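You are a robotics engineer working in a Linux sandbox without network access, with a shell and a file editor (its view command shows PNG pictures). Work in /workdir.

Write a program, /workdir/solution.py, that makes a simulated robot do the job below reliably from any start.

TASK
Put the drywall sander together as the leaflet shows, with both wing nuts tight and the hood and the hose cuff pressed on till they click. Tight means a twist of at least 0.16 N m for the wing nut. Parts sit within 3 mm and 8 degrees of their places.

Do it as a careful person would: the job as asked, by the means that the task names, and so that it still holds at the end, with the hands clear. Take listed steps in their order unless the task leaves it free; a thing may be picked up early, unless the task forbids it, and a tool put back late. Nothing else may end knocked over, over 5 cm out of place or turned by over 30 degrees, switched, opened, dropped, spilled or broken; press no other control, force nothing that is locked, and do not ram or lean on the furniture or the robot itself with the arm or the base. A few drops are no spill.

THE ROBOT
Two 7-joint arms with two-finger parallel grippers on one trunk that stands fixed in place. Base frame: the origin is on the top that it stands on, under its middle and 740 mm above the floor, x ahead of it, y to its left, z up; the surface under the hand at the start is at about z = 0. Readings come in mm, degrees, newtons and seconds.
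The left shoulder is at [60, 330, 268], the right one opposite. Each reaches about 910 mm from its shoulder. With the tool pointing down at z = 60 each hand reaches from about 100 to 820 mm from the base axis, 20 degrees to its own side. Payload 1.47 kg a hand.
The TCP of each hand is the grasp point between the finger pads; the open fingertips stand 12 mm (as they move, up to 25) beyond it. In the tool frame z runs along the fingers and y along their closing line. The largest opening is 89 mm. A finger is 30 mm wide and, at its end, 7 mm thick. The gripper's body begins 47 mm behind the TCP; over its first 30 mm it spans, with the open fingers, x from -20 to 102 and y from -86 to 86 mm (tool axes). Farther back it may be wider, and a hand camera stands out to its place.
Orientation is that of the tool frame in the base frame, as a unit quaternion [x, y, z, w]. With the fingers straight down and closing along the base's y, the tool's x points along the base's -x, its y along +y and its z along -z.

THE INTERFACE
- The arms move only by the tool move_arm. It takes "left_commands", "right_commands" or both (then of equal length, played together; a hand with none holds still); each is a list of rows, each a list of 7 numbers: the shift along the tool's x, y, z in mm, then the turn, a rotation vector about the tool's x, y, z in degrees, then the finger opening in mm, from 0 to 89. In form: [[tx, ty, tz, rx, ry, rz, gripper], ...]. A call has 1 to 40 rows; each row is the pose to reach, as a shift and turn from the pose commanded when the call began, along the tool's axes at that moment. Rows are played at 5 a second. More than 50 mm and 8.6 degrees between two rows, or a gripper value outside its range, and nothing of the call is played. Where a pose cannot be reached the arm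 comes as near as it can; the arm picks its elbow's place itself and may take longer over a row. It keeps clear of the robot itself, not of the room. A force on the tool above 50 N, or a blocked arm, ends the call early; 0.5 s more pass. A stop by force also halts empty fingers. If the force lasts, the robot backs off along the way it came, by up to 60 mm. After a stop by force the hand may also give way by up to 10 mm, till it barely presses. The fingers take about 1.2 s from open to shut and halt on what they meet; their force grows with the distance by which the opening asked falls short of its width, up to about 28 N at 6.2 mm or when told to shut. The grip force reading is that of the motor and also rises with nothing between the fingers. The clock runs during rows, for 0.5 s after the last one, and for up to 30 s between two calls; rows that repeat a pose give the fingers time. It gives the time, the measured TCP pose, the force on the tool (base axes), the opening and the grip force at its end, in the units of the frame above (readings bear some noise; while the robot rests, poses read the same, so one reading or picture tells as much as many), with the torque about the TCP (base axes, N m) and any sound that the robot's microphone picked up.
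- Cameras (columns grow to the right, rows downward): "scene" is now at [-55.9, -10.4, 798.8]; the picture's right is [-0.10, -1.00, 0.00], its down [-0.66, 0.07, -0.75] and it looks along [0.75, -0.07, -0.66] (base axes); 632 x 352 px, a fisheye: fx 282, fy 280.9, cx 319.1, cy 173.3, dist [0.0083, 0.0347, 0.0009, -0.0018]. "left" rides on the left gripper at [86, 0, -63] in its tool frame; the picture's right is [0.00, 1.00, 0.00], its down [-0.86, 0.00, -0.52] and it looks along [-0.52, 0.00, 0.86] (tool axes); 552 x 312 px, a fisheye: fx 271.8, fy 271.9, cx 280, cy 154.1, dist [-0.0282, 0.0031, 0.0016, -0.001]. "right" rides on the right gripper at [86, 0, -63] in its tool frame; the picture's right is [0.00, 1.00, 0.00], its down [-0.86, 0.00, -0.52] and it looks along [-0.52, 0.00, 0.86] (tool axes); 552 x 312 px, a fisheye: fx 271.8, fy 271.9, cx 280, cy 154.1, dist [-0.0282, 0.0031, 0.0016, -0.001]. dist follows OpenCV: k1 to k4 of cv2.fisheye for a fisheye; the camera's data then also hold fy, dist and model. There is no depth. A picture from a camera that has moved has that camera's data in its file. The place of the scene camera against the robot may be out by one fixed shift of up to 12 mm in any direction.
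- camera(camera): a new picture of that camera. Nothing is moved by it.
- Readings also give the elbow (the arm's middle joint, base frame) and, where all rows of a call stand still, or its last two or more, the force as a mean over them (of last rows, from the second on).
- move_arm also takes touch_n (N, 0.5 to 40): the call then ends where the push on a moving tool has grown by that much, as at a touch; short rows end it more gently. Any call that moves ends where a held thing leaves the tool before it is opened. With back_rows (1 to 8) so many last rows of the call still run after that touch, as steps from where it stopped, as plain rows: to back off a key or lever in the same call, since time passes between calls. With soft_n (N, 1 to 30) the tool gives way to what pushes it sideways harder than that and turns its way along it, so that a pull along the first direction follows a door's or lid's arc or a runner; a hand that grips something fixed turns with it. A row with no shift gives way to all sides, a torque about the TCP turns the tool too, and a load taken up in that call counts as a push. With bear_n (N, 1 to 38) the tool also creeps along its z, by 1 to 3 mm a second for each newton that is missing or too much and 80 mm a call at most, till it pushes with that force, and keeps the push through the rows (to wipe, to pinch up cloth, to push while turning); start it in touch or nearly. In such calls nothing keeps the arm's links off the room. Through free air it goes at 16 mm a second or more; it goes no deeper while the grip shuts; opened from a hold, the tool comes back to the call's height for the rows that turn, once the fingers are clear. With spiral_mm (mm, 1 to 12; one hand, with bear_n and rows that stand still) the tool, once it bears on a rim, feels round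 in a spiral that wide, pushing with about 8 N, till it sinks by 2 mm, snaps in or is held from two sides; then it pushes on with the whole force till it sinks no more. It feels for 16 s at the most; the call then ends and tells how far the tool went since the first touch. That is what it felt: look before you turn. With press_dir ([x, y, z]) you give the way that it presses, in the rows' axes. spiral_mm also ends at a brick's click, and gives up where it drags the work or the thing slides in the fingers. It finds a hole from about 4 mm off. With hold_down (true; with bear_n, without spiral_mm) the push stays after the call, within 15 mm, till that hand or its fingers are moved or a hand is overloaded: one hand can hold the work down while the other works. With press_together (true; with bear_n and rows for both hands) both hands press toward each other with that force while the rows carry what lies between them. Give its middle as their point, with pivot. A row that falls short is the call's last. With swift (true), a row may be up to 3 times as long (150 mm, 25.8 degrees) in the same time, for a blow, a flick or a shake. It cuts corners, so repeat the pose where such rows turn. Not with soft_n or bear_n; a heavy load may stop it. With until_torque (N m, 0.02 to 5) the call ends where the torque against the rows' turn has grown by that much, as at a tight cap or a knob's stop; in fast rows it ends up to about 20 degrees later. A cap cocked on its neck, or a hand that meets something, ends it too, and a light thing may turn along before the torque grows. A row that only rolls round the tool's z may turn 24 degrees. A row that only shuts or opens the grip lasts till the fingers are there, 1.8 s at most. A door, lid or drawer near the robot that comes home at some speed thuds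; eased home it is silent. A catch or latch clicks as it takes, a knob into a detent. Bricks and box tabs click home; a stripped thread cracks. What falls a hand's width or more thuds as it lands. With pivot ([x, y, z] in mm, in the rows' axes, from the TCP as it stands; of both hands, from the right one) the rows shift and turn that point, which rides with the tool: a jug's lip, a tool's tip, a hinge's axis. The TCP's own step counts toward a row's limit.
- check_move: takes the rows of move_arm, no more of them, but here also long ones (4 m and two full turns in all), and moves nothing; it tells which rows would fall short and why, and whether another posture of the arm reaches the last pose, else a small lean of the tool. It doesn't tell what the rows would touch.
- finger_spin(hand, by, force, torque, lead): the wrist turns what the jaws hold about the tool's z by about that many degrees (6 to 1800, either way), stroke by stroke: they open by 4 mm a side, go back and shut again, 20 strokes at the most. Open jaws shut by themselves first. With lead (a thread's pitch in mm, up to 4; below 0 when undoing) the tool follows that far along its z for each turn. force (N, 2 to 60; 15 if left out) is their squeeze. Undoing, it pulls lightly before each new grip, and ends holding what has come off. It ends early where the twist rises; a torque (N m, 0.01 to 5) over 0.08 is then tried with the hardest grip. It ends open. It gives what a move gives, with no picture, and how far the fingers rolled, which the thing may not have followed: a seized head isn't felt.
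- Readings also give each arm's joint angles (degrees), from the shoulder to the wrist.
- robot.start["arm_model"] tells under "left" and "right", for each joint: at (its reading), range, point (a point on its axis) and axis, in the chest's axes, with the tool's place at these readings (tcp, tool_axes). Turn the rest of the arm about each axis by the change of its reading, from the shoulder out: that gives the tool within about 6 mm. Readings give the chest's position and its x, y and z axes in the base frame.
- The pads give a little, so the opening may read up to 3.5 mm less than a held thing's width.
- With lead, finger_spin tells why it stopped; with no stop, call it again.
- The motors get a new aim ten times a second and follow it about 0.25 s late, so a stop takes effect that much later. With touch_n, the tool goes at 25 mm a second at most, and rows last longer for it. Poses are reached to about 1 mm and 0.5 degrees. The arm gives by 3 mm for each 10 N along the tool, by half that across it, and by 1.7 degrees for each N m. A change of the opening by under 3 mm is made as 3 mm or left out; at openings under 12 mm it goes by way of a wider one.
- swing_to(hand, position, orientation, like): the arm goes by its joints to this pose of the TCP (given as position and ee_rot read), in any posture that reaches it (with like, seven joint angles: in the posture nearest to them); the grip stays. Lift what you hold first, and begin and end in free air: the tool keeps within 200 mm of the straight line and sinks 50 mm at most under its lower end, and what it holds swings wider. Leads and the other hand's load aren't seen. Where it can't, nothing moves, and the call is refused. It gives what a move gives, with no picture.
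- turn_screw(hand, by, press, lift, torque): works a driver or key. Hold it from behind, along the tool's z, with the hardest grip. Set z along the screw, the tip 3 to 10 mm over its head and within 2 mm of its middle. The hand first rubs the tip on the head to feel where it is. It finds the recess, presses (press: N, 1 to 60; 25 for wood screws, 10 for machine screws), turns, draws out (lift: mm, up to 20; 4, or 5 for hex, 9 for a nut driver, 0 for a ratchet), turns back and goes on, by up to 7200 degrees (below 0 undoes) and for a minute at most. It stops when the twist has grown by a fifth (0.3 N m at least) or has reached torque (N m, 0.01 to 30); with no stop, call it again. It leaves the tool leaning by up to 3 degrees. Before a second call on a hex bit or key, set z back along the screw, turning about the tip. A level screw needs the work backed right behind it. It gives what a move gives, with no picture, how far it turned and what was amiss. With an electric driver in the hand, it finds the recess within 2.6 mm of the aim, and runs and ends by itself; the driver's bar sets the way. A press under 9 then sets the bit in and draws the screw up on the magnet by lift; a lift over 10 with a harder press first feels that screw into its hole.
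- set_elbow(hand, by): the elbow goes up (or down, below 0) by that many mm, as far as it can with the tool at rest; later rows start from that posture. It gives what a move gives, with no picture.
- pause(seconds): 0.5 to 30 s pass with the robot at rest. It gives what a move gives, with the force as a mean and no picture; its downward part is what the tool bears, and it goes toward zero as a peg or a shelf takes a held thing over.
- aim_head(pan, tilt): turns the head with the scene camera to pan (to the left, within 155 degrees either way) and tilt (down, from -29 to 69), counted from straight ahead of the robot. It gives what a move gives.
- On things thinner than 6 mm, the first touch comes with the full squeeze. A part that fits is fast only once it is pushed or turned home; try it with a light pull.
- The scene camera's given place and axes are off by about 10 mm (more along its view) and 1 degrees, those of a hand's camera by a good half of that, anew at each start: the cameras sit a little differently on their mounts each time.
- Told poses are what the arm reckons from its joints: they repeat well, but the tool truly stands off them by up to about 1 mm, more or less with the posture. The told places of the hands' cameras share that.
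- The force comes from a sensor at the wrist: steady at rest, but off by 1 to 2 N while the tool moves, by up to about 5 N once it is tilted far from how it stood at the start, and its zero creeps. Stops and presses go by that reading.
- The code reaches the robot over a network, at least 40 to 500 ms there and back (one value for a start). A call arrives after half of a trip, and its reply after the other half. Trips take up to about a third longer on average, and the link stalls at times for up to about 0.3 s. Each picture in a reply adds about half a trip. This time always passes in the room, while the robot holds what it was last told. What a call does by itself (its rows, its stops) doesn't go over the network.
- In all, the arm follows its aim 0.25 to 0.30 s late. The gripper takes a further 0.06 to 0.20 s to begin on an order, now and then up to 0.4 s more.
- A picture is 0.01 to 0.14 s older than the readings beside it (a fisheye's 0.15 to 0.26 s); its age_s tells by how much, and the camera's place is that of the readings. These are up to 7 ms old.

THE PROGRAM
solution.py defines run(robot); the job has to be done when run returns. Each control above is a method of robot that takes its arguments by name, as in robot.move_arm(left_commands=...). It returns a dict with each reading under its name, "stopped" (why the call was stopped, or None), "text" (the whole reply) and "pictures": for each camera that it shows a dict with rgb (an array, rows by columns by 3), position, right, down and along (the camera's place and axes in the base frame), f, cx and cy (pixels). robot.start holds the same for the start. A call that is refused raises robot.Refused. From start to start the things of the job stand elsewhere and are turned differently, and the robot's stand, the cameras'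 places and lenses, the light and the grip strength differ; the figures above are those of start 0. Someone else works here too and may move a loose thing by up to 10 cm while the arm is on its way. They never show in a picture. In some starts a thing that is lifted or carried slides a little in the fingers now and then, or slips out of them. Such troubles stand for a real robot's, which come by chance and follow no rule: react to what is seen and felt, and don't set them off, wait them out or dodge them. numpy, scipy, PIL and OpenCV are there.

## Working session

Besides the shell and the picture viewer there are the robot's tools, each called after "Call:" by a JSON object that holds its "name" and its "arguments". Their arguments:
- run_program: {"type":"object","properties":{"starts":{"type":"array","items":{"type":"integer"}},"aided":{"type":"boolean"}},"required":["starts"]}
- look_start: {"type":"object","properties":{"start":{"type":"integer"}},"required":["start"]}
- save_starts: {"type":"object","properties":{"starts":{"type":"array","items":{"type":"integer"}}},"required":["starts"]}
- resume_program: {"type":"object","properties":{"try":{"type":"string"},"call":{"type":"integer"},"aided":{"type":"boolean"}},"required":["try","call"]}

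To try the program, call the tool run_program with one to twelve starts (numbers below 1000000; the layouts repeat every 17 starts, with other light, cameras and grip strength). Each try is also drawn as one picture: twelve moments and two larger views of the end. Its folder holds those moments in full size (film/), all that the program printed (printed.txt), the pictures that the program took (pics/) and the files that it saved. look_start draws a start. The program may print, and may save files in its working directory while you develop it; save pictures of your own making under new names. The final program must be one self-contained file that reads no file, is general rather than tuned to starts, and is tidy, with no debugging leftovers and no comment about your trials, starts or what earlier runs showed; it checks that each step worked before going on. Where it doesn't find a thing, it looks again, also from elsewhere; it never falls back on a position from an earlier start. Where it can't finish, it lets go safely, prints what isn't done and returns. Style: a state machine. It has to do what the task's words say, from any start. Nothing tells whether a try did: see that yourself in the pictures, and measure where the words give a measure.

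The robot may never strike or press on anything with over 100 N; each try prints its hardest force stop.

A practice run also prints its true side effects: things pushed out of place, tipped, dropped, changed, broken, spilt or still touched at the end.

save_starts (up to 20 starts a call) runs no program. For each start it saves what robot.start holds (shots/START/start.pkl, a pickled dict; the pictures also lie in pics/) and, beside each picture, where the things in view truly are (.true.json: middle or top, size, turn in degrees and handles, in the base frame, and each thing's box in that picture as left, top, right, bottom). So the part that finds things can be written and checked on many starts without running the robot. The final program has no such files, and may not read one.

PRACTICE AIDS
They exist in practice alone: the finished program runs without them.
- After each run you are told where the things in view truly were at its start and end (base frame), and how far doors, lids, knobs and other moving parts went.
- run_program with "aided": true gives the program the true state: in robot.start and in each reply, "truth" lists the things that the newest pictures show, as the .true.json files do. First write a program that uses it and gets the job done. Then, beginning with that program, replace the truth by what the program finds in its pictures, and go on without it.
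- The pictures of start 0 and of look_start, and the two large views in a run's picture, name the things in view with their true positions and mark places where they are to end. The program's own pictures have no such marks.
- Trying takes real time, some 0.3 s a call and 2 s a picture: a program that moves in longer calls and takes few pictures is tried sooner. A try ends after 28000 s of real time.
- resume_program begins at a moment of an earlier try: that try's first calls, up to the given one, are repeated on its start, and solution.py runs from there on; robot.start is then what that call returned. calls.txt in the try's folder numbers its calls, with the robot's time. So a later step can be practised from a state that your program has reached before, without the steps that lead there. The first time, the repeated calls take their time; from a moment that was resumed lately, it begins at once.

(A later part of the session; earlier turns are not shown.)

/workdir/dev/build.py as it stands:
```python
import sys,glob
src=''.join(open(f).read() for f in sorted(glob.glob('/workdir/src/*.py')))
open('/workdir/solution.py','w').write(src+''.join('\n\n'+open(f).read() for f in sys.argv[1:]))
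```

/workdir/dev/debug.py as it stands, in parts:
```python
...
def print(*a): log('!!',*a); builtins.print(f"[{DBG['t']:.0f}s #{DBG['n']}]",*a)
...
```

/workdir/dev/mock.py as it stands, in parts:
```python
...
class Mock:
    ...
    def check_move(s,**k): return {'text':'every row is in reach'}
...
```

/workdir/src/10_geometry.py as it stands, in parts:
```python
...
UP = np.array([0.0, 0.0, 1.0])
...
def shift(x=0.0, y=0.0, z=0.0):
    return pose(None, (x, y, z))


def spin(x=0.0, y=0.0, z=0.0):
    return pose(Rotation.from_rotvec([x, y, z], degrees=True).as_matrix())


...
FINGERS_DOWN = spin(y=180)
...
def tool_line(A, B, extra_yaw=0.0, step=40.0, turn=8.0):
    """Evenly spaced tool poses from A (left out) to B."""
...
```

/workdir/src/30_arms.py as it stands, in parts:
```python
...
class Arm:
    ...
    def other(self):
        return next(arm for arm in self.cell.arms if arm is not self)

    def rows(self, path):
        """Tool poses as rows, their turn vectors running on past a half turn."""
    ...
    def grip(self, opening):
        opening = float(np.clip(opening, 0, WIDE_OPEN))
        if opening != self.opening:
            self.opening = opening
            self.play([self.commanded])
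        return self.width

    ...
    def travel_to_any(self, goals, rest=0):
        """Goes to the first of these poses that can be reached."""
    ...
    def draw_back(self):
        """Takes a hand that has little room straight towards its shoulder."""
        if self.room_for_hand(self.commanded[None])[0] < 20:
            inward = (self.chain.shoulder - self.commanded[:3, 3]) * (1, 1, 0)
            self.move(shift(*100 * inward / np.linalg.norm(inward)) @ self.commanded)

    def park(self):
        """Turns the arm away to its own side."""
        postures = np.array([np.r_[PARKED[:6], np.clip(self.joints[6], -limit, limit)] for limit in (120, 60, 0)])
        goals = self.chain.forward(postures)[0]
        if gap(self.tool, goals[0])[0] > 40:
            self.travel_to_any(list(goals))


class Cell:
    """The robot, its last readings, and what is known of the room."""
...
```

```bash
cd /workdir && for s in 2 3 7 16; do echo == $s; grep -v -e 'mount' -e confirm -e ' grip ' runs/042_start$s/log.txt | cut -c1-170 | head -62 ; done
```

```text
== 2
[98s c13 #69] surveyed; missing [] boards 2
[98s c16 #69] plan r slide [-41.  112.8   0. ] (array([ 0., 32., -0.]), np.float64(89.99999999999999)) 4s
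[122s c17 #80] measured r wing nut [ 176.9 -320.6    8.3] yaw 66.8 tilt 85 err [-0.1 -0.6  0.3] true yaw -118.0 tilt 83 match 0.93
[122s c21 #80] plan r slide [-41.  112.8   0. ] (array([ 0., 32., -0.]), np.float64(89.99999999999999)) 4s
[122s c21 #80] SLIDE
[144s c21 #85]        [ 179.7 -319.    37.8] [-0.2 -0.9  1.7] stopped in row 16 (right hand): the force on the tool changed by as much as was asked; the commanded pose no
[144s c21 #85]     feel [ 179.7 -319.    37.8] touch goal [ 179.4 -319.7   35.1] F [-0.2 -0.9  1.7]
[152s c21 #87]        [ 138.7 -206.5   36.8] [ 0.  -0.9  0.5] None
[153s c21 #88]   slid, expect [ 135.9 -208.1    8.3]
[158s c21 #92]    blocked: the right arm has no posture for that pose [ 32.6 -40.8  44.5 166.3  23.   63.3 141.8] [ 150.7 -208.1  112.1] [ 0.  -9.7  0. ] 0
[168s c22 #100]    check: (row 2: the arm would meet the robot's body; short by 19.0 mm and 7.0 degrees; another posture of the arm reaches the last pose)
[168s c22 #101]    check: (row 1: the arm would meet the robot's body; short by 18.0 mm and 7.0 degrees; another posture of the arm reaches the last pose)
[168s c22 #102]    check: (row 1: the arm would meet the robot's body; short by 18.0 mm and 7.0 degrees; another posture of the arm reaches the last pose)
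[176s c24 #108] SEEK [ 135.9 -208.1    8.3] ['wing nut [ 164.7 -308.8   10.5] yaw 126.2 tilt 0 err [ 0.7 -2.8 -0.5] true yaw 126.0 tilt 0']
[194s c25 #119] measured r wing nut [ 164.3 -307.    10.5] yaw 125.8 tilt 0 err [ 0.3 -1.  -0.5] true yaw 126.0 tilt 0 match 0.78
[194s c28 #119] plan r places 3 w 15/31 lean 30 tool [-0.  -3.3 29.4] [ 336.5 -343.     6. ] tilt 0 room 2.5 3s
[194s c28 #119] PICK
[199s c28 #121]    check: (row 19: the arm would meet the robot's body; short by 5.0 mm and 9.0 degrees; another posture of the arm reaches the last pose)
[204s c28 #126]    check: (row 18: the arm would meet the robot's body; short by 2.0 mm and 3.0 degrees; another posture of the arm reaches the last pose)
[204s c28 #127]    check: (row 18: the arm would meet the robot's body; short by 6.0 mm and 10.0 degrees; another posture of the arm reaches the last pose)
[204s c28 #128]    check: (row 24: the arm would meet the robot's body; short by 4.0 mm and 0.0 degrees; another posture of the arm reaches the last pose)
[210s c28 #132]    check: (row 14: the arm would meet the robot's body; short by 5.0 mm and 0.0 degrees; another posture of the arm reaches the last pose)
[210s c28 #133]    check: (row 9: the arm would meet the robot's body; short by 8.0 mm and 7.0 degrees; another posture of the arm reaches the last pose)
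[210s c28 #134]    check: (row 13: the arm would meet the robot's body; short by 5.0 mm and 0.0 degrees; another posture of the arm reaches the last pose)
[210s c28 #135]    check: (row 23: the arm would meet the robot's body; short by 5.0 mm and 0.0 degrees; another posture of the arm reaches the last pose)
[210s c28 #136]    check: (row 19: the arm would meet the robot's body; short by 32.0 mm and 0.0 degrees; another posture of the arm reaches the last pose)
[217s c29 #140]    check: (row 3: the arm would meet the robot's body; short by 32.0 mm and 0.0 degrees; another posture of the arm reaches the last pose)
[217s c29 #140]    blocked: no clear way for the right arm [ 61.3 -53.5 -35.2 165.1 -22.5  95.1  14.7] [ 166.9 -305.1   74.5] [-17.6  24.3   0. ] -144
[217s c29 #140] !! pick: no clear way for the right arm
[217s c29 #140] RECOVER
[219s c33 #141] plan r places 3 w 15/31 lean 30 tool [ 0.  -1.1 35.9] [ 336.5 -343.     6. ] tilt 0 room 2.5 4s
[232s c33 #148] measured r wing nut [ 164.1 -306.7   10.5] yaw 126.1 tilt 0 err [ 0.1 -0.7 -0.5] true yaw 126.0 tilt 0 match 0.83
[232s c38 #148] plan r places 3 w 15/31 lean 30 tool [ 0.  -1.1 35.9] [ 336.5 -343.     6. ] tilt 0 room 2.5 4s
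[232s c38 #148] PICK
[239s c38 #150]    check: (row 17: the arm would meet the robot's body; short by 5.0 mm and 7.0 degrees; another posture of the arm reaches the last pose)
[244s c38 #152]    REFUSED swing_to it found no way there; nothing moved [ 68. -49. -52. 171. -34.  81.   3.]
[244s c38 #153]    check: (row 2: the arm would meet the robot's body; short by 5.0 mm and 8.0 degrees; another posture of the arm reaches the last pose)
[244s c38 #154]    check: (row 1: the arm would meet the robot's body; short by 5.0 mm and 7.0 degrees; another posture of the arm reaches the last pose)
[244s c38 #155]    check: (row 1: the arm would meet the robot's body; short by 5.0 mm and 7.0 degrees; no clear posture reaches the last pose from here; it does with the
[244s c38 #155]    blocked: no clear way for the right arm [ 75.1 -57.3 -59.4 169.8 -40.5  87.2   9.9] [ 164.9 -306.1   80.9] [-17.7  24.2   0. ] -144
[244s c38 #155] !! pick: no clear way for the right arm
[244s c38 #155] RECOVER
[247s c44 #156] plan r places 3 w 15/22 lean 30 tool [ -0.  -10.7  29.4] [ 336.5 -343.     6. ] tilt 0 room 0.8 6s
[267s c45 #167] measured r wing nut [ 164.4 -306.7   10.5] yaw 125.9 tilt 0 err [ 0.4 -0.7 -0.5] true yaw 126.0 tilt 0 match 0.79
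[267s c48 #167] plan r places 3 w 15/22 lean 30 tool [ 0.  -9.  29.6] [ 336.5 -343.     6. ] tilt 0 room 2.5 3s
[267s c48 #167] PICK
[282s c48 #172]     feel [ 171.6 -301.6   29.7] touch goal [ 171.7 -301.4   23.6] F [0.7 0.  0.5]
[286s c48 #175]   take width 14.7
[286s c48 #175] RESTAGE
[294s c48 #178]     lower [ 345.3 -341.6   35.9] touch exp z 35.7 F 4 w 14.7
[301s c48 #182]    blocked: the right arm has no posture for that pose [ 12.5   3.7 -11.5 139.   -4.2  67.1  -6.8] [ 278.9 -353.4  103.3] [  2.9 -16.1   0. ] -170
[301s c48 #182]    blocked: the right arm has no posture for that pose [ 12.5   3.7 -11.5 139.   -4.2  67.1  -6.8] [ 278.8 -332.9  103.3] [ -2.8 -16.1   0. ] 170
[301s c48 #182]    blocked: the right arm has no posture for that pose [ 12.5   3.7 -11.5 139.   -4.2  67.1  -6.8] [ 285.9 -372.5  103.3] [  8.2 -14.1   0. ] -150
[301s c48 #182]    blocked: the right arm has no posture for that pose [ 12.5   3.7 -11.5 139.   -4.2  67.1  -6.8] [ 285.8 -313.7  103.3] [ -8.1 -14.2   0. ] 150
[301s c48 #182]    blocked: the right arm has no posture for that pose [ 12.5   3.7 -11.5 139.   -4.2  67.1  -6.8] [ 299.1 -388.2  103.3] [ 12.5 -10.5   0. ] -130
[319s c49 #191] measured l wing nut [ 336.9 -342.6   16.5] yaw 100.1 tilt 0 err [-0.1  1.4 -0.5] true yaw 100.0 tilt 0 match 0.67
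[319s c50 #191] plan r seats 24 w 3/19 lean 0 tool [ 0.  0. 39.] room 2.5 0s
[319s c50 #191] !! STANDS [ 336.9 -342.6   16.5]
[319s c53 #191] plan l places 3 w 35/46 lean 10 tool [-22.    0.    5.1] [ 263.  -265.    13.4] tilt 89 room 2.5 3s
[327s c53 #194]    blocked: the left arm has no posture for that pose [ 46.7  23.2  28.4 118.2 -17.6  26.1   4. ] [ 242.4 -263.1  113.3] [-0.2  0.3  0. ] 38
[327s c53 #194]    blocked: the left arm has no posture for that pose [ 46.7  23.2  28.4 118.2 -17.6  26.1   4. ] [ 248.9 -278.7  113.3] [-0.   0.3  0. ] 8
[330s c54 #197] measured l wing nut [ 215.7 -280.7   16.5] yaw 99.4 tilt 94 err [-0.3  0.3  3.5] true yaw 108.0 tilt 90 match 0.63
== 3
[90s c15 #69] surveyed; missing [] boards 2
[90s c20 #69] plan r slide [-60.  103.9   0. ] (array([-10.9,  30.1,   0. ]), np.float64(19.99999999999999)) 5s
[108s c21 #72]    blocked: no clear way for the right arm [ -68.    50.   122.8  164.5  -37.2   72.  -143.2] [ 211.9 -201.3   94.3] [-13.4   9.2   0. ] 56
[111s c22 #75] measured r wing nut [ 120.7 -210.4    8. ] yaw 40.6 tilt 87 err [-0.3  0.6 -0. ] true yaw -145.0 tilt 85 match 0.89
[111s c26 #75] plan r slide [-60.  103.9   0. ] (array([-10.9,  30.1,   0. ]), np.float64(19.999999999999996)) 4s
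[111s c26 #75] SLIDE
[125s c26 #79]        [ 117.9 -207.    43.2] [1.  0.9 2.5] stopped in row 15 (right hand): the force on the tool changed by as much as was asked; the commanded pose now l
[125s c26 #79]     feel [ 117.9 -207.    43.2] touch goal [ 117.5 -207.4   38.9] F [1.  0.9 2.5]
[133s c26 #81]        [  58.2 -103.4   42.4] [1.  1.3 1.3] None
[134s c26 #82]   slid, expect [  61.  -106.8    8. ]
[138s c27 #86]    blocked: no clear way for the right arm [-41.   70.8 104.4 157.5 -52.9  76.1 -87. ] [ 63.4 -92.9 164.7] [-0.3  0.1  0. ] 80
[141s c29 #89]    blocked: no clear way for the right arm [-47.4  67.8 137.9 164.7 -39.1  79.4 -42.7] [  55.9 -117.4  231.7] [ 7.9 30.  -0. ] -15
[141s c30 #89]    blocked: no clear way for the right arm [-47.4  67.8 137.9 164.7 -39.1  79.4 -42.7] [  49.9 -130.4  231.7] [17.7 25.4 -0. ] -35
[148s c33 #95] SEEK [  61.  -106.8    8. ] ['wing nut [ 107.4 -196.6   10.5] yaw 152.7 tilt 0 err [ 0.4 -0.6 -0.5] true yaw 153.0 tilt 0']
[153s c35 #98]    blocked: no clear way for the right arm [-60.   92.5 107.5 162.7 -57.6 100.8 -99.1] [  96.4 -188.9  167.3] [-5.5 -7.9  0. ] -35
[153s c37 #98]    blocked: no clear way for the right arm [-60.   92.5 107.5 162.7 -57.6 100.8 -99.1] [ 101.7 -184.5  167.3] [-8.7 -4.1  0. ] -65
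[159s c37 #101] measured r wing nut [ 107.8 -194.7   10.5] yaw 152.6 tilt 0 err [ 0.8  1.3 -0.5] true yaw 153.0 tilt 0 match 0.7
[159s c40 #101] plan l places 3 w 15/31 lean 18 tool [ 0.   0.5 28.7] [ 334.5 -219.7    6. ] tilt 0 room 2.5 3s
[159s c42 #101]    blocked: no clear way for the right arm [-41.3  86.4 104.5 156.9 -58.7  92.1 -88.1] [ 240.5 -717.5  305. ] [-0.  0.  0.] -157
[198s c45 #113]    blocked: the left arm has no posture for that pose [  30.1   48.5   58.6   94.   -27.7   67.7 -106.7] [ 133.1 -174.1  110.1] [-0.2  0.3  0. ] 39
[198s c45 #113]    blocked: the left arm has no posture for that pose [  30.1   48.5   58.6   94.   -27.7   67.7 -106.7] [ 119.4 -164.2  110.1] [-0.3  0.1  0. ] 69
[200s c45 #116] measured l wing nut [ 107.2 -195.6   10.5] yaw 152.5 tilt 0 err [ 0.2  0.4 -0.5] true yaw 153.0 tilt 0 match 0.76
[200s c48 #116] plan l places 3 w 15/31 lean 18 tool [ 0.   0.5 28.7] [ 334.5 -219.7    6. ] tilt 0 room 2.5 3s
[200s c48 #116] PICK
[221s c48 #122]     feel [ 106.7 -196.2   28.1] touch goal [ 107.  -196.    22.4] F [-0.6  0.4  0.3]
[224s c48 #125]   take width 14.8
[224s c48 #125] RESTAGE
[233s c48 #128]     lower [ 334.5 -221.    34.5] touch exp z 34.4 F 4 w 14.8
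[244s c49 #138] measured l wing nut [ 335.1 -220.7   16.5] yaw 69.1 tilt 0 err [ 0.1  0.3 -0.5] true yaw 69.0 tilt 0 match 0.91
[244s c50 #138] plan l seats 30 w 3/19 lean 0 tool [ 0.  0. 39.] room 2.5 1s
[244s c50 #138] !! STANDS [ 335.1 -220.7   16.5]
[247s c52 #139] plan l places 3 w 38/54 lean 0 tool [-16.9  -0.7  16. ] [ 205.2 -121.5    9.3] tilt 26 room 2.5 3s
[265s c53 #154] measured l wing nut [ 196.4 -120.7   13.5] yaw 120.3 tilt 90 err [ 0.4 -0.7  0.5] true yaw -60.0 tilt 90 match 0.85
[265s c56 #154] plan l places 3 w 38/54 lean 0 tool [-16.3  -4.5  16. ] [201.7 -71.5   9.3] tilt 26 room 2.5 2s
[265s c56 #154] PICK
[283s c56 #160]     feel [ 192.  -123.8   28.1] touch goal [ 191.6 -123.5   22.3] F [-1.1 -0.3  0. ]
[288s c56 #163]   take width 37.2
[288s c56 #163] RESTAGE
[288s c58 #163]    blocked: no clear way for the left arm [ 76.7  13.8  -2.9 127.4   1.2  39.  -76.5] [200.9 -63.2  75.8] [-63.8  -6.2   0. ] 96
[302s c59 #175]    blocked: no clear way for the left arm [101.4  13.2 -39.6 115.9  10.4  54.1 -88.5] [ 207.9 -113.5   75.8] [-62.  16.   0.] 76
[314s c59 #182]     lower [209.9 -66.   31. ] touch exp z 30.8 F 4 w 37.2
[327s c60 #195] measured l wing nut [206.  -71.8  16.5] yaw -148.6 tilt 0 err [-1.   0.2 -0.5] true yaw 31.0 tilt 0 match 0.81
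[327s c61 #195] plan l seats 30 w 3/19 lean 0 tool [ 0.  0. 39.] room 2.5 1s
[327s c61 #195] !! STANDS [206.  -71.8  16.5]
[330s c61 #196] !! the sander is assembled
[335s c61 #198] !! cpu 61 swings 21 slid
== 7
[12s c1 #8]    check: (row 7: the arm would meet the robot's body; short by 23.0 mm and 8.0 degrees; another posture of the arm reaches the last pose)
[12s c1 #9]    check: (row 6: the arm would meet the robot's body; short by 23.0 mm and 8.0 degrees; another posture of the arm reaches the last pose)
[12s c1 #10]    check: (row 6: the arm would meet the robot's body; short by 23.0 mm and 8.0 degrees; another posture of the arm reaches the last pose)
[105s c14 #76] surveyed; missing [] boards 2
[105s c18 #76] plan r slide [-42.5 -73.6   0. ] (array([23.6, -4.2,  0. ]), np.float64(-10.000000000000009)) 3s
[136s c20 #83] measured r wing nut [ 128.4 -469.8    9.8] yaw 10.6 tilt 83 err [-1.6 -0.8  0.8] true yaw -174.0 tilt 82 match 0.78
[136s c24 #83] plan r slide [-54.6 -65.1   0. ] (array([23.6, -4.2,  0. ]), np.float64(-10.000000000000007)) 4s
[136s c24 #83] SLIDE
[151s c24 #87]        [ 126.3 -469.3   40.6] [-0.3  0.6  1. ] stopped in row 16 (right hand): the force on the tool changed by as much as was asked; the commanded pose no
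[151s c24 #87]     feel [ 126.3 -469.3   40.6] touch goal [ 126.1 -469.1   37.3] F [-0.3  0.6  1. ]
[157s c24 #89]        [  71.5 -533.8   39.3] [-0.3  0.1 -0.1] None
[158s c24 #90]   slid, expect [  73.6 -534.3    9.8]
[190s c25 #114] SEEK [  73.6 -534.3    9.8] ['wing nut [ 126.  -470.9    7.6] yaw 30.5 tilt 91 err [-2.  -0.9 -0.4] true yaw -174.0 tilt 83']
[193s c26 #117]    blocked: the right arm has no posture for that pose [ -27.1  -39.8  -52.4  162.9  -27.2   63.9 -141.3] [ 117.5 -483.   111.4] [-7.9  5.5  0. ] -125
[197s c26 #120] measured r wing nut [ 126.2 -471.4    8.6] yaw 19.8 tilt 88 err [-1.8 -1.4  0.6] true yaw -174.0 tilt 83 match 0.69
[197s c30 #120] plan r slide [-27.5 -47.6   0. ] (array([23.6, -4.2,  0. ]), np.float64(79.99999999999999)) 4s
[197s c30 #120] SLIDE
[212s c30 #124]        [ 125.  -463.7   43.4] [-0.1  0.4  0.7] stopped in row 15 (right hand): the force on the tool changed by as much as was asked; the commanded pose n
[212s c30 #124]     feel [ 125.  -463.7   43.4] touch goal [ 125.  -463.5   39.2] F [-0.1  0.4  0.7]
[217s c30 #126]        [  97.5 -511.3   42.4] [-0.1  0.1  0.3] None
[218s c30 #127]   slid, expect [  98.7 -519.     8.6]
[220s c30 #128]    blocked: the right arm has no posture for that pose [-79.1 -23.1  -6.3 163.5   4.4  62.7  12.8] [ 143.8 -481.1   95.3] [-10.5  12.5   0. ] 40
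[220s c31 #128]    blocked: the right arm has no posture for that pose [-79.1 -23.1  -6.3 163.5   4.4  62.7  12.8] [ 154.  -498.8   95.3] [-5.6 15.3  0. ] 20
[224s c31 #131]    blocked: the right arm has no posture for that pose [-83.  -39.2  37.4 169.4  11.7  54.  117.9] [ 106.2 -531.8  112.3] [-8.4 -4.8  0. ] -60
[224s c31 #131]    blocked: the right arm has no posture for that pose [-83.  -39.2  37.4 169.4  11.7  54.  117.9] [  98.8 -533.8  112.3] [-9.7 -0.   0. ] -90
[224s c31 #131]    blocked: the right arm has no posture for that pose [-83.  -39.2  37.4 169.4  11.7  54.  117.9] [ 110.9 -527.5  112.3] [-5.5 -7.9  0. ] -35
[236s c32 #142]    posture off [-36.5 -77.    3.3 168.8 -27.   95.7 102.9] [-12.4 -77.7 -10.5 166.5 -36.8 108.  120.3]
[239s c32 #146] SEEK [  98.7 -519.     8.6] ['wing nut [ 121.2 -482.3    7.6] yaw 33.5 tilt 94 err [-0.8 -1.3  0.6] true yaw -158.0 tilt 90']
[244s c32 #152]    blocked: the right arm has no posture for that pose [-33.2 -35.9  -8.9 170.4 -18.2  59.1 151.1] [ 121.3 -497.2  111.4] [-9.7 -0.1  0. ] -90
[244s c32 #152]    blocked: the right arm has no posture for that pose [-33.2 -35.9  -8.9 170.4 -18.2  59.1 151.1] [ 133.4 -490.8  111.4] [-5.5 -7.9  0. ] -35
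[248s c33 #155] measured r wing nut [ 120.9 -482.1    7.8] yaw 33.4 tilt 93 err [-1.1 -1.1  0.8] true yaw -158.0 tilt 90 match 0.91
[248s c35 #155] plan r places 3 w 21/37 lean 48 tool [-21.7   3.7  10.5] [ 312.1 -328.7   14.5] tilt 93 room 0.8 2s
[248s c35 #155] PICK
[266s c36 #164]     feel [ 118.9 -484.6   30.6] touch goal [ 118.3 -484.7   29.5] F [-0.2  0.2  0.3]
[270s c36 #167]   take width 37.2
[270s c36 #167] !! pick: the fingers did not close rightly on the wing nut
[270s c36 #167] RECOVER
[301s c62 #169]    blocked: the right arm has no posture for that pose [ -59.2  -43.1  -60.4  167.2    0.5   71.  -122. ] [  62.1 -483.9   94.6] [  0.5 -16.3   0. ] -178
[303s c63 #172]    blocked: the right arm has no posture for that pose [ -61.1  -45.5  -42.3  170.8  -19.2   59.6 -120.6] [ 130.8 -493.2  111.6] [-7.2 -6.4  0. ] -48
[303s c63 #172]    blocked: the right arm has no posture for that pose [ -61.1  -45.5  -42.3  170.8  -19.2   59.6 -120.6] [ 117.5 -496.5  111.6] [-9.4  2.2  0. ] -103
[309s c63 #178] measured r wing nut [ 122.4 -485.8    7.5] yaw 35.4 tilt 93 err [-0.6 -0.8  0.5] true yaw -153.0 tilt 90 match 0.74
[309s c89 #178] !! plan: no way to take the wing nut
[309s c89 #178] RECOVER
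[309s c116 #178]    blocked: the right arm has no posture for that pose [-57.4 -57.7   0.7 168.8  -5.8  76.5 -37.1] [  63.6 -487.6   94.2] [  0.5 -16.3   0. ] -178
[342s c116 #181]    blocked: the right arm has no posture for that pose [ -54.1  -48.4  -49.8  169.7  -25.8   61.2 -114.9] [ 125.4 -500.3  111.2] [-9.5 -2.   0. ] -78
[342s c116 #181]    blocked: the right arm has no posture for that pose [ -54.1  -48.4  -49.8  169.7  -25.8   61.2 -114.9] [ 132.3 -496.8  111.2] [-7.2 -6.4  0. ] -48
[342s c116 #181]    blocked: the right arm has no posture for that pose [ -54.1  -48.4  -49.8  169.7  -25.8   61.2 -114.9] [ 119.  -500.2  111.2] [-9.4  2.2  0. ] -103
[345s c116 #184] measured r wing nut [ 122.6 -485.9    7.5] yaw 36.8 tilt 93 err [-0.4 -0.9  0.5] true yaw -153.0 tilt 90 match 0.91
[345s c142 #184] !! plan: no way to take the wing nut
[345s c142 #184] RECOVER
[377s c168 #187]    blocked: the right arm has no posture for that pose [ -33.7  -38.3  -52.8  162.3  -25.3   61.7 -136.7] [ 133.4 -496.1  111.2] [-6.6 -7.   0. ] -43
[377s c168 #187]    blocked: the right arm has no posture for that pose [ -33.7  -38.3  -52.8  162.3  -25.3   61.7 -136.7] [ 137.  -489.3  111.2] [-2.2 -9.4  0. ] -13
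[377s c168 #187]    blocked: the right arm has no posture for that pose [ -33.7  -38.3  -52.8  162.3  -25.3   61.7 -136.7] [ 128.1 -499.7  111.2] [-9.  -3.6  0. ] -68
[377s c168 #187]    blocked: the right arm has no posture for that pose [ -33.7  -38.3  -52.8  162.3  -25.3   61.7 -136.7] [ 111.5 -495.8  111.2] [-6.4  7.2  0. ] -138
[380s c169 #190] measured r wing nut [ 122.4 -486.     7.5] yaw 35.4 tilt 93 err [-0.6 -1.   0.5] true yaw -153.0 tilt 90 match 0.85
[380s c196 #190] !! plan: no way to take the wing nut
[380s c196 #190] !! not done: wing nut, wing nut
[411s c196 #192] !! cpu 196 swings 16 slid slid
== 16
[80s c5 #60]    check: (row 12: the arm would meet the other arm; short by 5.0 mm and 0.0 degrees; no clear posture reaches the last pose from here; it does with the tool
[80s c5 #61]    check: (row 11: the arm would meet the other arm; short by 5.0 mm and 0.0 degrees; no clear posture reaches the last pose from here; it does with the tool
[80s c5 #62]    check: (row 11: the arm would meet the other arm; short by 5.0 mm and 0.0 degrees; no clear posture reaches the last pose from here; it does with the tool
[98s c14 #74] surveyed; missing [] boards 2
[98s c16 #74] plan r slide [-41.  112.8   0. ] (array([-25.7,  30.6,   0. ]), np.float64(-50.000000000000014)) 2s
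[114s c16 #80] measured r wing nut [ 131.  -265.7    9.1] yaw -70.5 tilt 87 err [-1.   0.3  0.1] true yaw 131.0 tilt 80 match 0.77
[114s c19 #80] plan r slide [-41.  112.8   0. ] (array([-25.7,  30.6,   0. ]), np.float64(-50.000000000000014)) 2s
[114s c19 #80] SLIDE
[120s c19 #82]    check: (row 7: the arm would meet the robot's body; short by 10.0 mm and 9.0 degrees; another posture of the arm reaches the last pose)
[120s c19 #83]    check: (row 7: the arm would meet the robot's body; short by 10.0 mm and 9.0 degrees; no clear posture reaches the last pose from here; it does with the
[120s c19 #84]    check: (row 12: the arm would meet the robot's body; short by 14.0 mm and 0.0 degrees; another posture of the arm reaches the last pose)
[124s c19 #88]    check: (row 2: the arm would meet the robot's body; short by 31.0 mm and 0.0 degrees; another posture of the arm reaches the last pose)
[124s c19 #89]    check: (row 2: the arm would meet the robot's body; short by 14.0 mm and 0.0 degrees; another posture of the arm reaches the last pose)
[124s c19 #90]    check: (row 2: the arm would meet the robot's body; short by 31.0 mm and 0.0 degrees; another posture of the arm reaches the last pose)
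[124s c20 #91]    check: (row 14: the arm would meet the robot's body; short by 12.0 mm and 0.0 degrees; another posture of the arm reaches the last pose)
[124s c20 #92]    check: (row 6: the arm would meet the robot's body; short by 20.0 mm and 0.0 degrees; another posture of the arm reaches the last pose)
[124s c20 #93]    check: (row 18: the arm would meet the robot's body; short by 20.0 mm and 0.0 degrees; another posture of the arm reaches the last pose)
[124s c20 #94]    check: (row 14: the arm would meet the robot's body; short by 12.0 mm and 0.0 degrees; another posture of the arm reaches the last pose)
[124s c21 #95]    check: (row 29: the arm would meet the robot's body; short by 19.0 mm and 0.0 degrees; another posture of the arm reaches the last pose)
[124s c21 #96]    check: (row 15: the arm would meet the robot's body; short by 20.0 mm and 0.0 degrees; another posture of the arm reaches the last pose)
[124s c21 #97]    check: (row 25: the arm would meet the robot's body; short by 20.0 mm and 0.0 degrees; another posture of the arm reaches the last pose)
[124s c21 #97]    blocked: no clear way for the right arm [ 47.3 -34.7  -5.5 160.5  -1.1  92.7 -86.5] [ 134.5 -260.1   84.6] [-25.7  30.6   0. ] -50
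[124s c21 #97] !! slide: no clear way for the right arm
[124s c21 #97] RECOVER
[129s c24 #98] plan r slide [-41.  112.8   0. ] (array([-25.7,  30.6,   0. ]), np.float64(-140.0)) 2s
[136s c24 #103]    check: (row 6: the arm would meet the robot's body; short by 22.0 mm and 0.0 degrees; no clear posture reaches the last pose from here; it does with th
[136s c24 #104]    check: (row 6: the arm would meet the robot's body; short by 22.0 mm and 0.0 degrees; no clear posture reaches the last pose from here; it does with th
[136s c24 #105]    check: (row 16: the arm would meet the robot's body; short by 13.0 mm and 2.0 degrees; no clear posture reaches the last pose from here; it does with t
[136s c24 #106]    check: (row 16: the arm would meet the robot's body; short by 13.0 mm and 2.0 degrees; no clear posture reaches the last pose from here; it does with t
[136s c25 #107]    check: (row 8: the arm would meet the robot's body; short by 30.0 mm and 1.0 degrees; no clear posture reaches the last pose from here; it does with th
[136s c25 #108]    check: (row 8: the arm would meet the robot's body; short by 30.0 mm and 1.0 degrees; no clear posture reaches the last pose from here; it does with th
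[136s c25 #109]    check: (row 17: the arm would meet the robot's body; short by 13.0 mm and 2.0 degrees; no clear posture reaches the last pose from here; it does with t
[136s c25 #110]    check: (row 17: the arm would meet the robot's body; short by 13.0 mm and 2.0 degrees; no clear posture reaches the last pose from here; it does with t
[136s c25 #111]    check: (row 18: the arm would meet the robot's body; short by 20.0 mm and 4.0 degrees; no clear posture reaches the last pose from here; it does with t
[136s c25 #112]    check: (row 21: the arm would meet the robot's body; short by 20.0 mm and 3.0 degrees; no clear posture reaches the last pose from here; it does with t
[136s c25 #113]    check: (row 21: the arm would meet the robot's body; short by 12.0 mm and 2.0 degrees; no clear posture reaches the last pose from here; it does with t
[136s c25 #114]    check: (row 38: the arm would meet the robot's body; short by 32.0 mm and 7.0 degrees; no clear posture reaches the last pose from here; it does with t
[136s c26 #114]    blocked: no clear way for the right arm [  44.5  -31.7  -41.   166.8  -10.6   66.  -150.8] [ 126.6 -272.5  301.7] [ 5.1 30.6 -0. ] -9
[136s c26 #115]    check: (row 15: the arm would meet the robot's body; short by 8.0 mm and 1.0 degrees; no clear posture reaches the last pose from here)
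[136s c26 #116]    check: (row 7: the arm would meet the robot's body; short by 10.0 mm and 2.0 degrees; no clear posture reaches the last pose from here)
[136s c26 #117]    check: (row 17: the arm would meet the robot's body; short by 8.0 mm and 1.0 degrees; no clear posture reaches the last pose from here)
[136s c26 #118]    check: (row 15: the arm would meet the robot's body; short by 9.0 mm and 1.0 degrees; no clear posture reaches the last pose from here)
[136s c27 #119]    check: (row 15: the arm would meet the robot's body; short by 7.0 mm and 1.0 degrees; no clear posture reaches the last pose from here)
[136s c27 #120]    check: (row 16: the arm would meet the robot's body; short by 9.0 mm and 1.0 degrees; no clear posture reaches the last pose from here)
[136s c27 #120]    blocked: no clear way for the right arm [  44.5  -31.7  -41.   166.8  -10.6   66.  -150.8] [ 121.9 -286.   301.7] [15.2 27.  -0. ] -29
[146s c27 #122]    posture off [  52.4  -55.3  -17.1  145.2    3.6  114.9 -144.1] [  15.2  -52.4    6.3  144.4    9.8  118.3 -170.3]
[152s c28 #130] SEEK [ 130.9 -265.7    9.2] ['hose cuff [ 207.8 -217.8   25.7] yaw 98.9 tilt 94 err [ 0.8 -0.8 -0.3] true yaw -168.0 tilt 94']
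[152s c28 #130] measured r wing nut [ 130.9 -265.7    9.2] yaw -76.5 tilt 89 err [-1.1  0.3  0.2] true yaw 131.0 tilt 80 match 0.92
[152s c30 #130] plan r slide [-41.  112.8   0. ] (array([-34.6,  20. ,   0. ]), np.float64(149.99999999999997)) 2s
[152s c30 #130] SLIDE
[170s c31 #135]        [ 131.6 -257.1   37.9] [-0.1  0.5  2.3] stopped in row 16 (right hand): the force on the tool changed by as much as was asked; the commanded pose n
[170s c31 #135]     feel [ 131.6 -257.1   37.9] touch goal [ 131.6 -257.8   34.7] F [-0.1  0.5  2.3]
[177s c31 #137]        [  90.9 -144.3   36.2] [0.1 0.1 1.1] None
[179s c31 #138]   slid, expect [  90.2 -152.9    9.2]
[181s c31 #139]    blocked: the right arm has no posture for that pose [ 35.2  -5.4  36.7 151.2  10.6  73.1  93.7] [  32.3 -163.3   96. ] [  2.9 -16.1   0. ] -170
[181s c31 #139]    blocked: the right arm has no posture for that pose [ 35.2  -5.4  36.7 151.2  10.6  73.1  93.7] [  39.4 -182.5   96. ] [  8.2 -14.1   0. ] -150
[195s c31 #146]    blocked: the right arm has no posture for that pose [ 120.4  -35.6  -54.9  159.5  -24.4   61.6 -139.8] [  85.1 -139.   113. ] [ 9.1  3.3 -0. ] 110
[195s c31 #146]    blocked: the right arm has no posture for that pose [ 120.4  -35.6  -54.9  159.5  -24.4   61.6 -139.8] [  78.8 -143.4  113. ] [ 6.2  7.4 -0. ] 140
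[195s c31 #146]    blocked: the right arm has no posture for that pose [ 120.4  -35.6  -54.9  159.5  -24.4   61.6 -139.8] [  91.5 -138.2  113. ] [ 9.6 -0.8  0. ] 85
[223s c34 #163] SEEK [  90.2 -152.9    9.2] ['wing nut [ 129.6 -263.5    7.5] yaw -76.1 tilt 90 err [-0.4 -1.5 -1.5] true yaw 130.0 tilt 81']
[240s c35 #173] measured r wing nut [ 129.4 -262.9    7.9] yaw -76.3 tilt 90 err [-0.6 -0.9 -1.1] true yaw 130.0 tilt 81 match 0.67
[240s c40 #173] plan r slide [-42.5  73.6   0. ] (array([-34.6,  20. ,   0. ]), np.float64(-30.000000000000025)) 5s
```

```bash
cd /workdir && export OMP_NUM_THREADS=1 && cat > dev/x_keep.py <<'E'
import pickle,re
def run(robot):
    c=Cell(robot); L,R=c.arms; rng=np.random.default_rng(1); out=[]
    L.draw_back(); R.draw_back(); L.park()
    sh=R.chain.shoulder*(1,1,0)
    def T(b,r,z,lb,lean,yaw): return shift(*(sh+r*spin(z=b)[:3,0]+z*UP))@spin(z=lb)@spin(y=lean)@spin(z=yaw)@FINGERS_DOWN
    def probe(arm,b,lb,lean,yaw,n):
        try: arm.travel_to_any([T(b,250,130,lb,lean,yaw)])
        except Setback as e: return
        for k in range(n):
            g=T(b+rng.uniform(-15,15),rng.uniform(40,110),rng.uniform(30,130),lb+rng.uniform(-35,35),rng.uniform(15,52),yaw+rng.uniform(-25,25))
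            path=tool_line(arm.commanded,g,step=6)[:40]
            t=robot.check_move(**{arm.name+'_commands':arm.rows(path)})['text']
            out.append(dict(arm=arm.name,q=arm.joints,other=arm.other.joints,path=np.array(path),text=t,opening=arm.opening))
    for o in (0,50):
        R.grip(o)
        for b in (-55,0,45):
            for yaw in range(0,360,45): probe(R,b,b,30,yaw,6)
    R.grip(89); R.park()
    for o in (0,50):
        L.grip(o)
        for b in (10,55):
            for yaw in range(0,360,45): probe(L,b,60,25,yaw,5)
    pickle.dump(dict(out=out,start={k:v for k,v in robot.start.items() if k!='pictures'}),open('keep.pkl','wb'))
    print(len(out)); print(out[0]['text'])
E
python3 dev/build.py dev/x_keep.py
```

```text
(no output)
```

Call:
{"name": "run_program", "arguments": {"starts": [4], "aided": true}}

```text
start 4: the program ran to its end; ended at 274 s after 568 calls; force stops 0; side effects: none; picture: runs/043_start4/film.png
truly, at the start (base frame, mm): sander plate middle [253.0, 145.0, 17.0], turned -160.0 degrees; clamp bar middle [315.0, -75.0, 11.0], turned -85.0 degrees; dust grid middle [259.0, 465.0, 17.0], turned -87.0 degrees; clamp bar middle [389.0, -80.0, 11.0], turned -180.0 degrees; suction ring middle [325.0, -197.0, 15.0], turned -132.0 degrees; wing nut middle [156.0, -150.0, 8.0], turned -52.0 degrees; sander hood middle [363.0, 471.0, 46.0], turned -87.0 degrees; wing nut middle [228.0, -94.0, 13.0], turned 27.0 degrees; hose cuff middle [257.0, -183.0, 26.0], turned 42.0 degrees; sander leaflet middle [571.0, 105.0, 133.0], turned -92.0 degrees; sander parts board middle [310.0, -135.0, 6.0], turned -90.0 degrees; sander hood board middle [319.0, 468.0, 6.0], turned -87.0 degrees; finishing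 trowel middle [820.0, -200.0, 174.0], turned -90.0 degrees
truly, at the end (base frame, mm): sander plate middle [253.0, 145.0, 17.0], turned -160.0 degrees; clamp bar middle [315.0, -75.0, 11.0], turned -85.0 degrees; dust grid middle [259.0, 465.0, 17.0], turned -87.0 degrees; clamp bar middle [389.0, -80.0, 11.0], turned -180.0 degrees; suction ring middle [325.0, -197.0, 15.0], turned -132.0 degrees; wing nut middle [156.0, -150.0, 8.0], turned -52.0 degrees; sander hood middle [363.0, 471.0, 46.0], turned -87.0 degrees; wing nut middle [228.0, -94.0, 13.0], turned 27.0 degrees; hose cuff middle [257.0, -183.0, 26.0], turned 42.0 degrees; sander parts board middle [310.0, -135.0, 6.0], turned -90.0 degrees; sander leaflet middle [571.0, 105.0, 133.0], turned -92.0 degrees
396
every row is in reach
```

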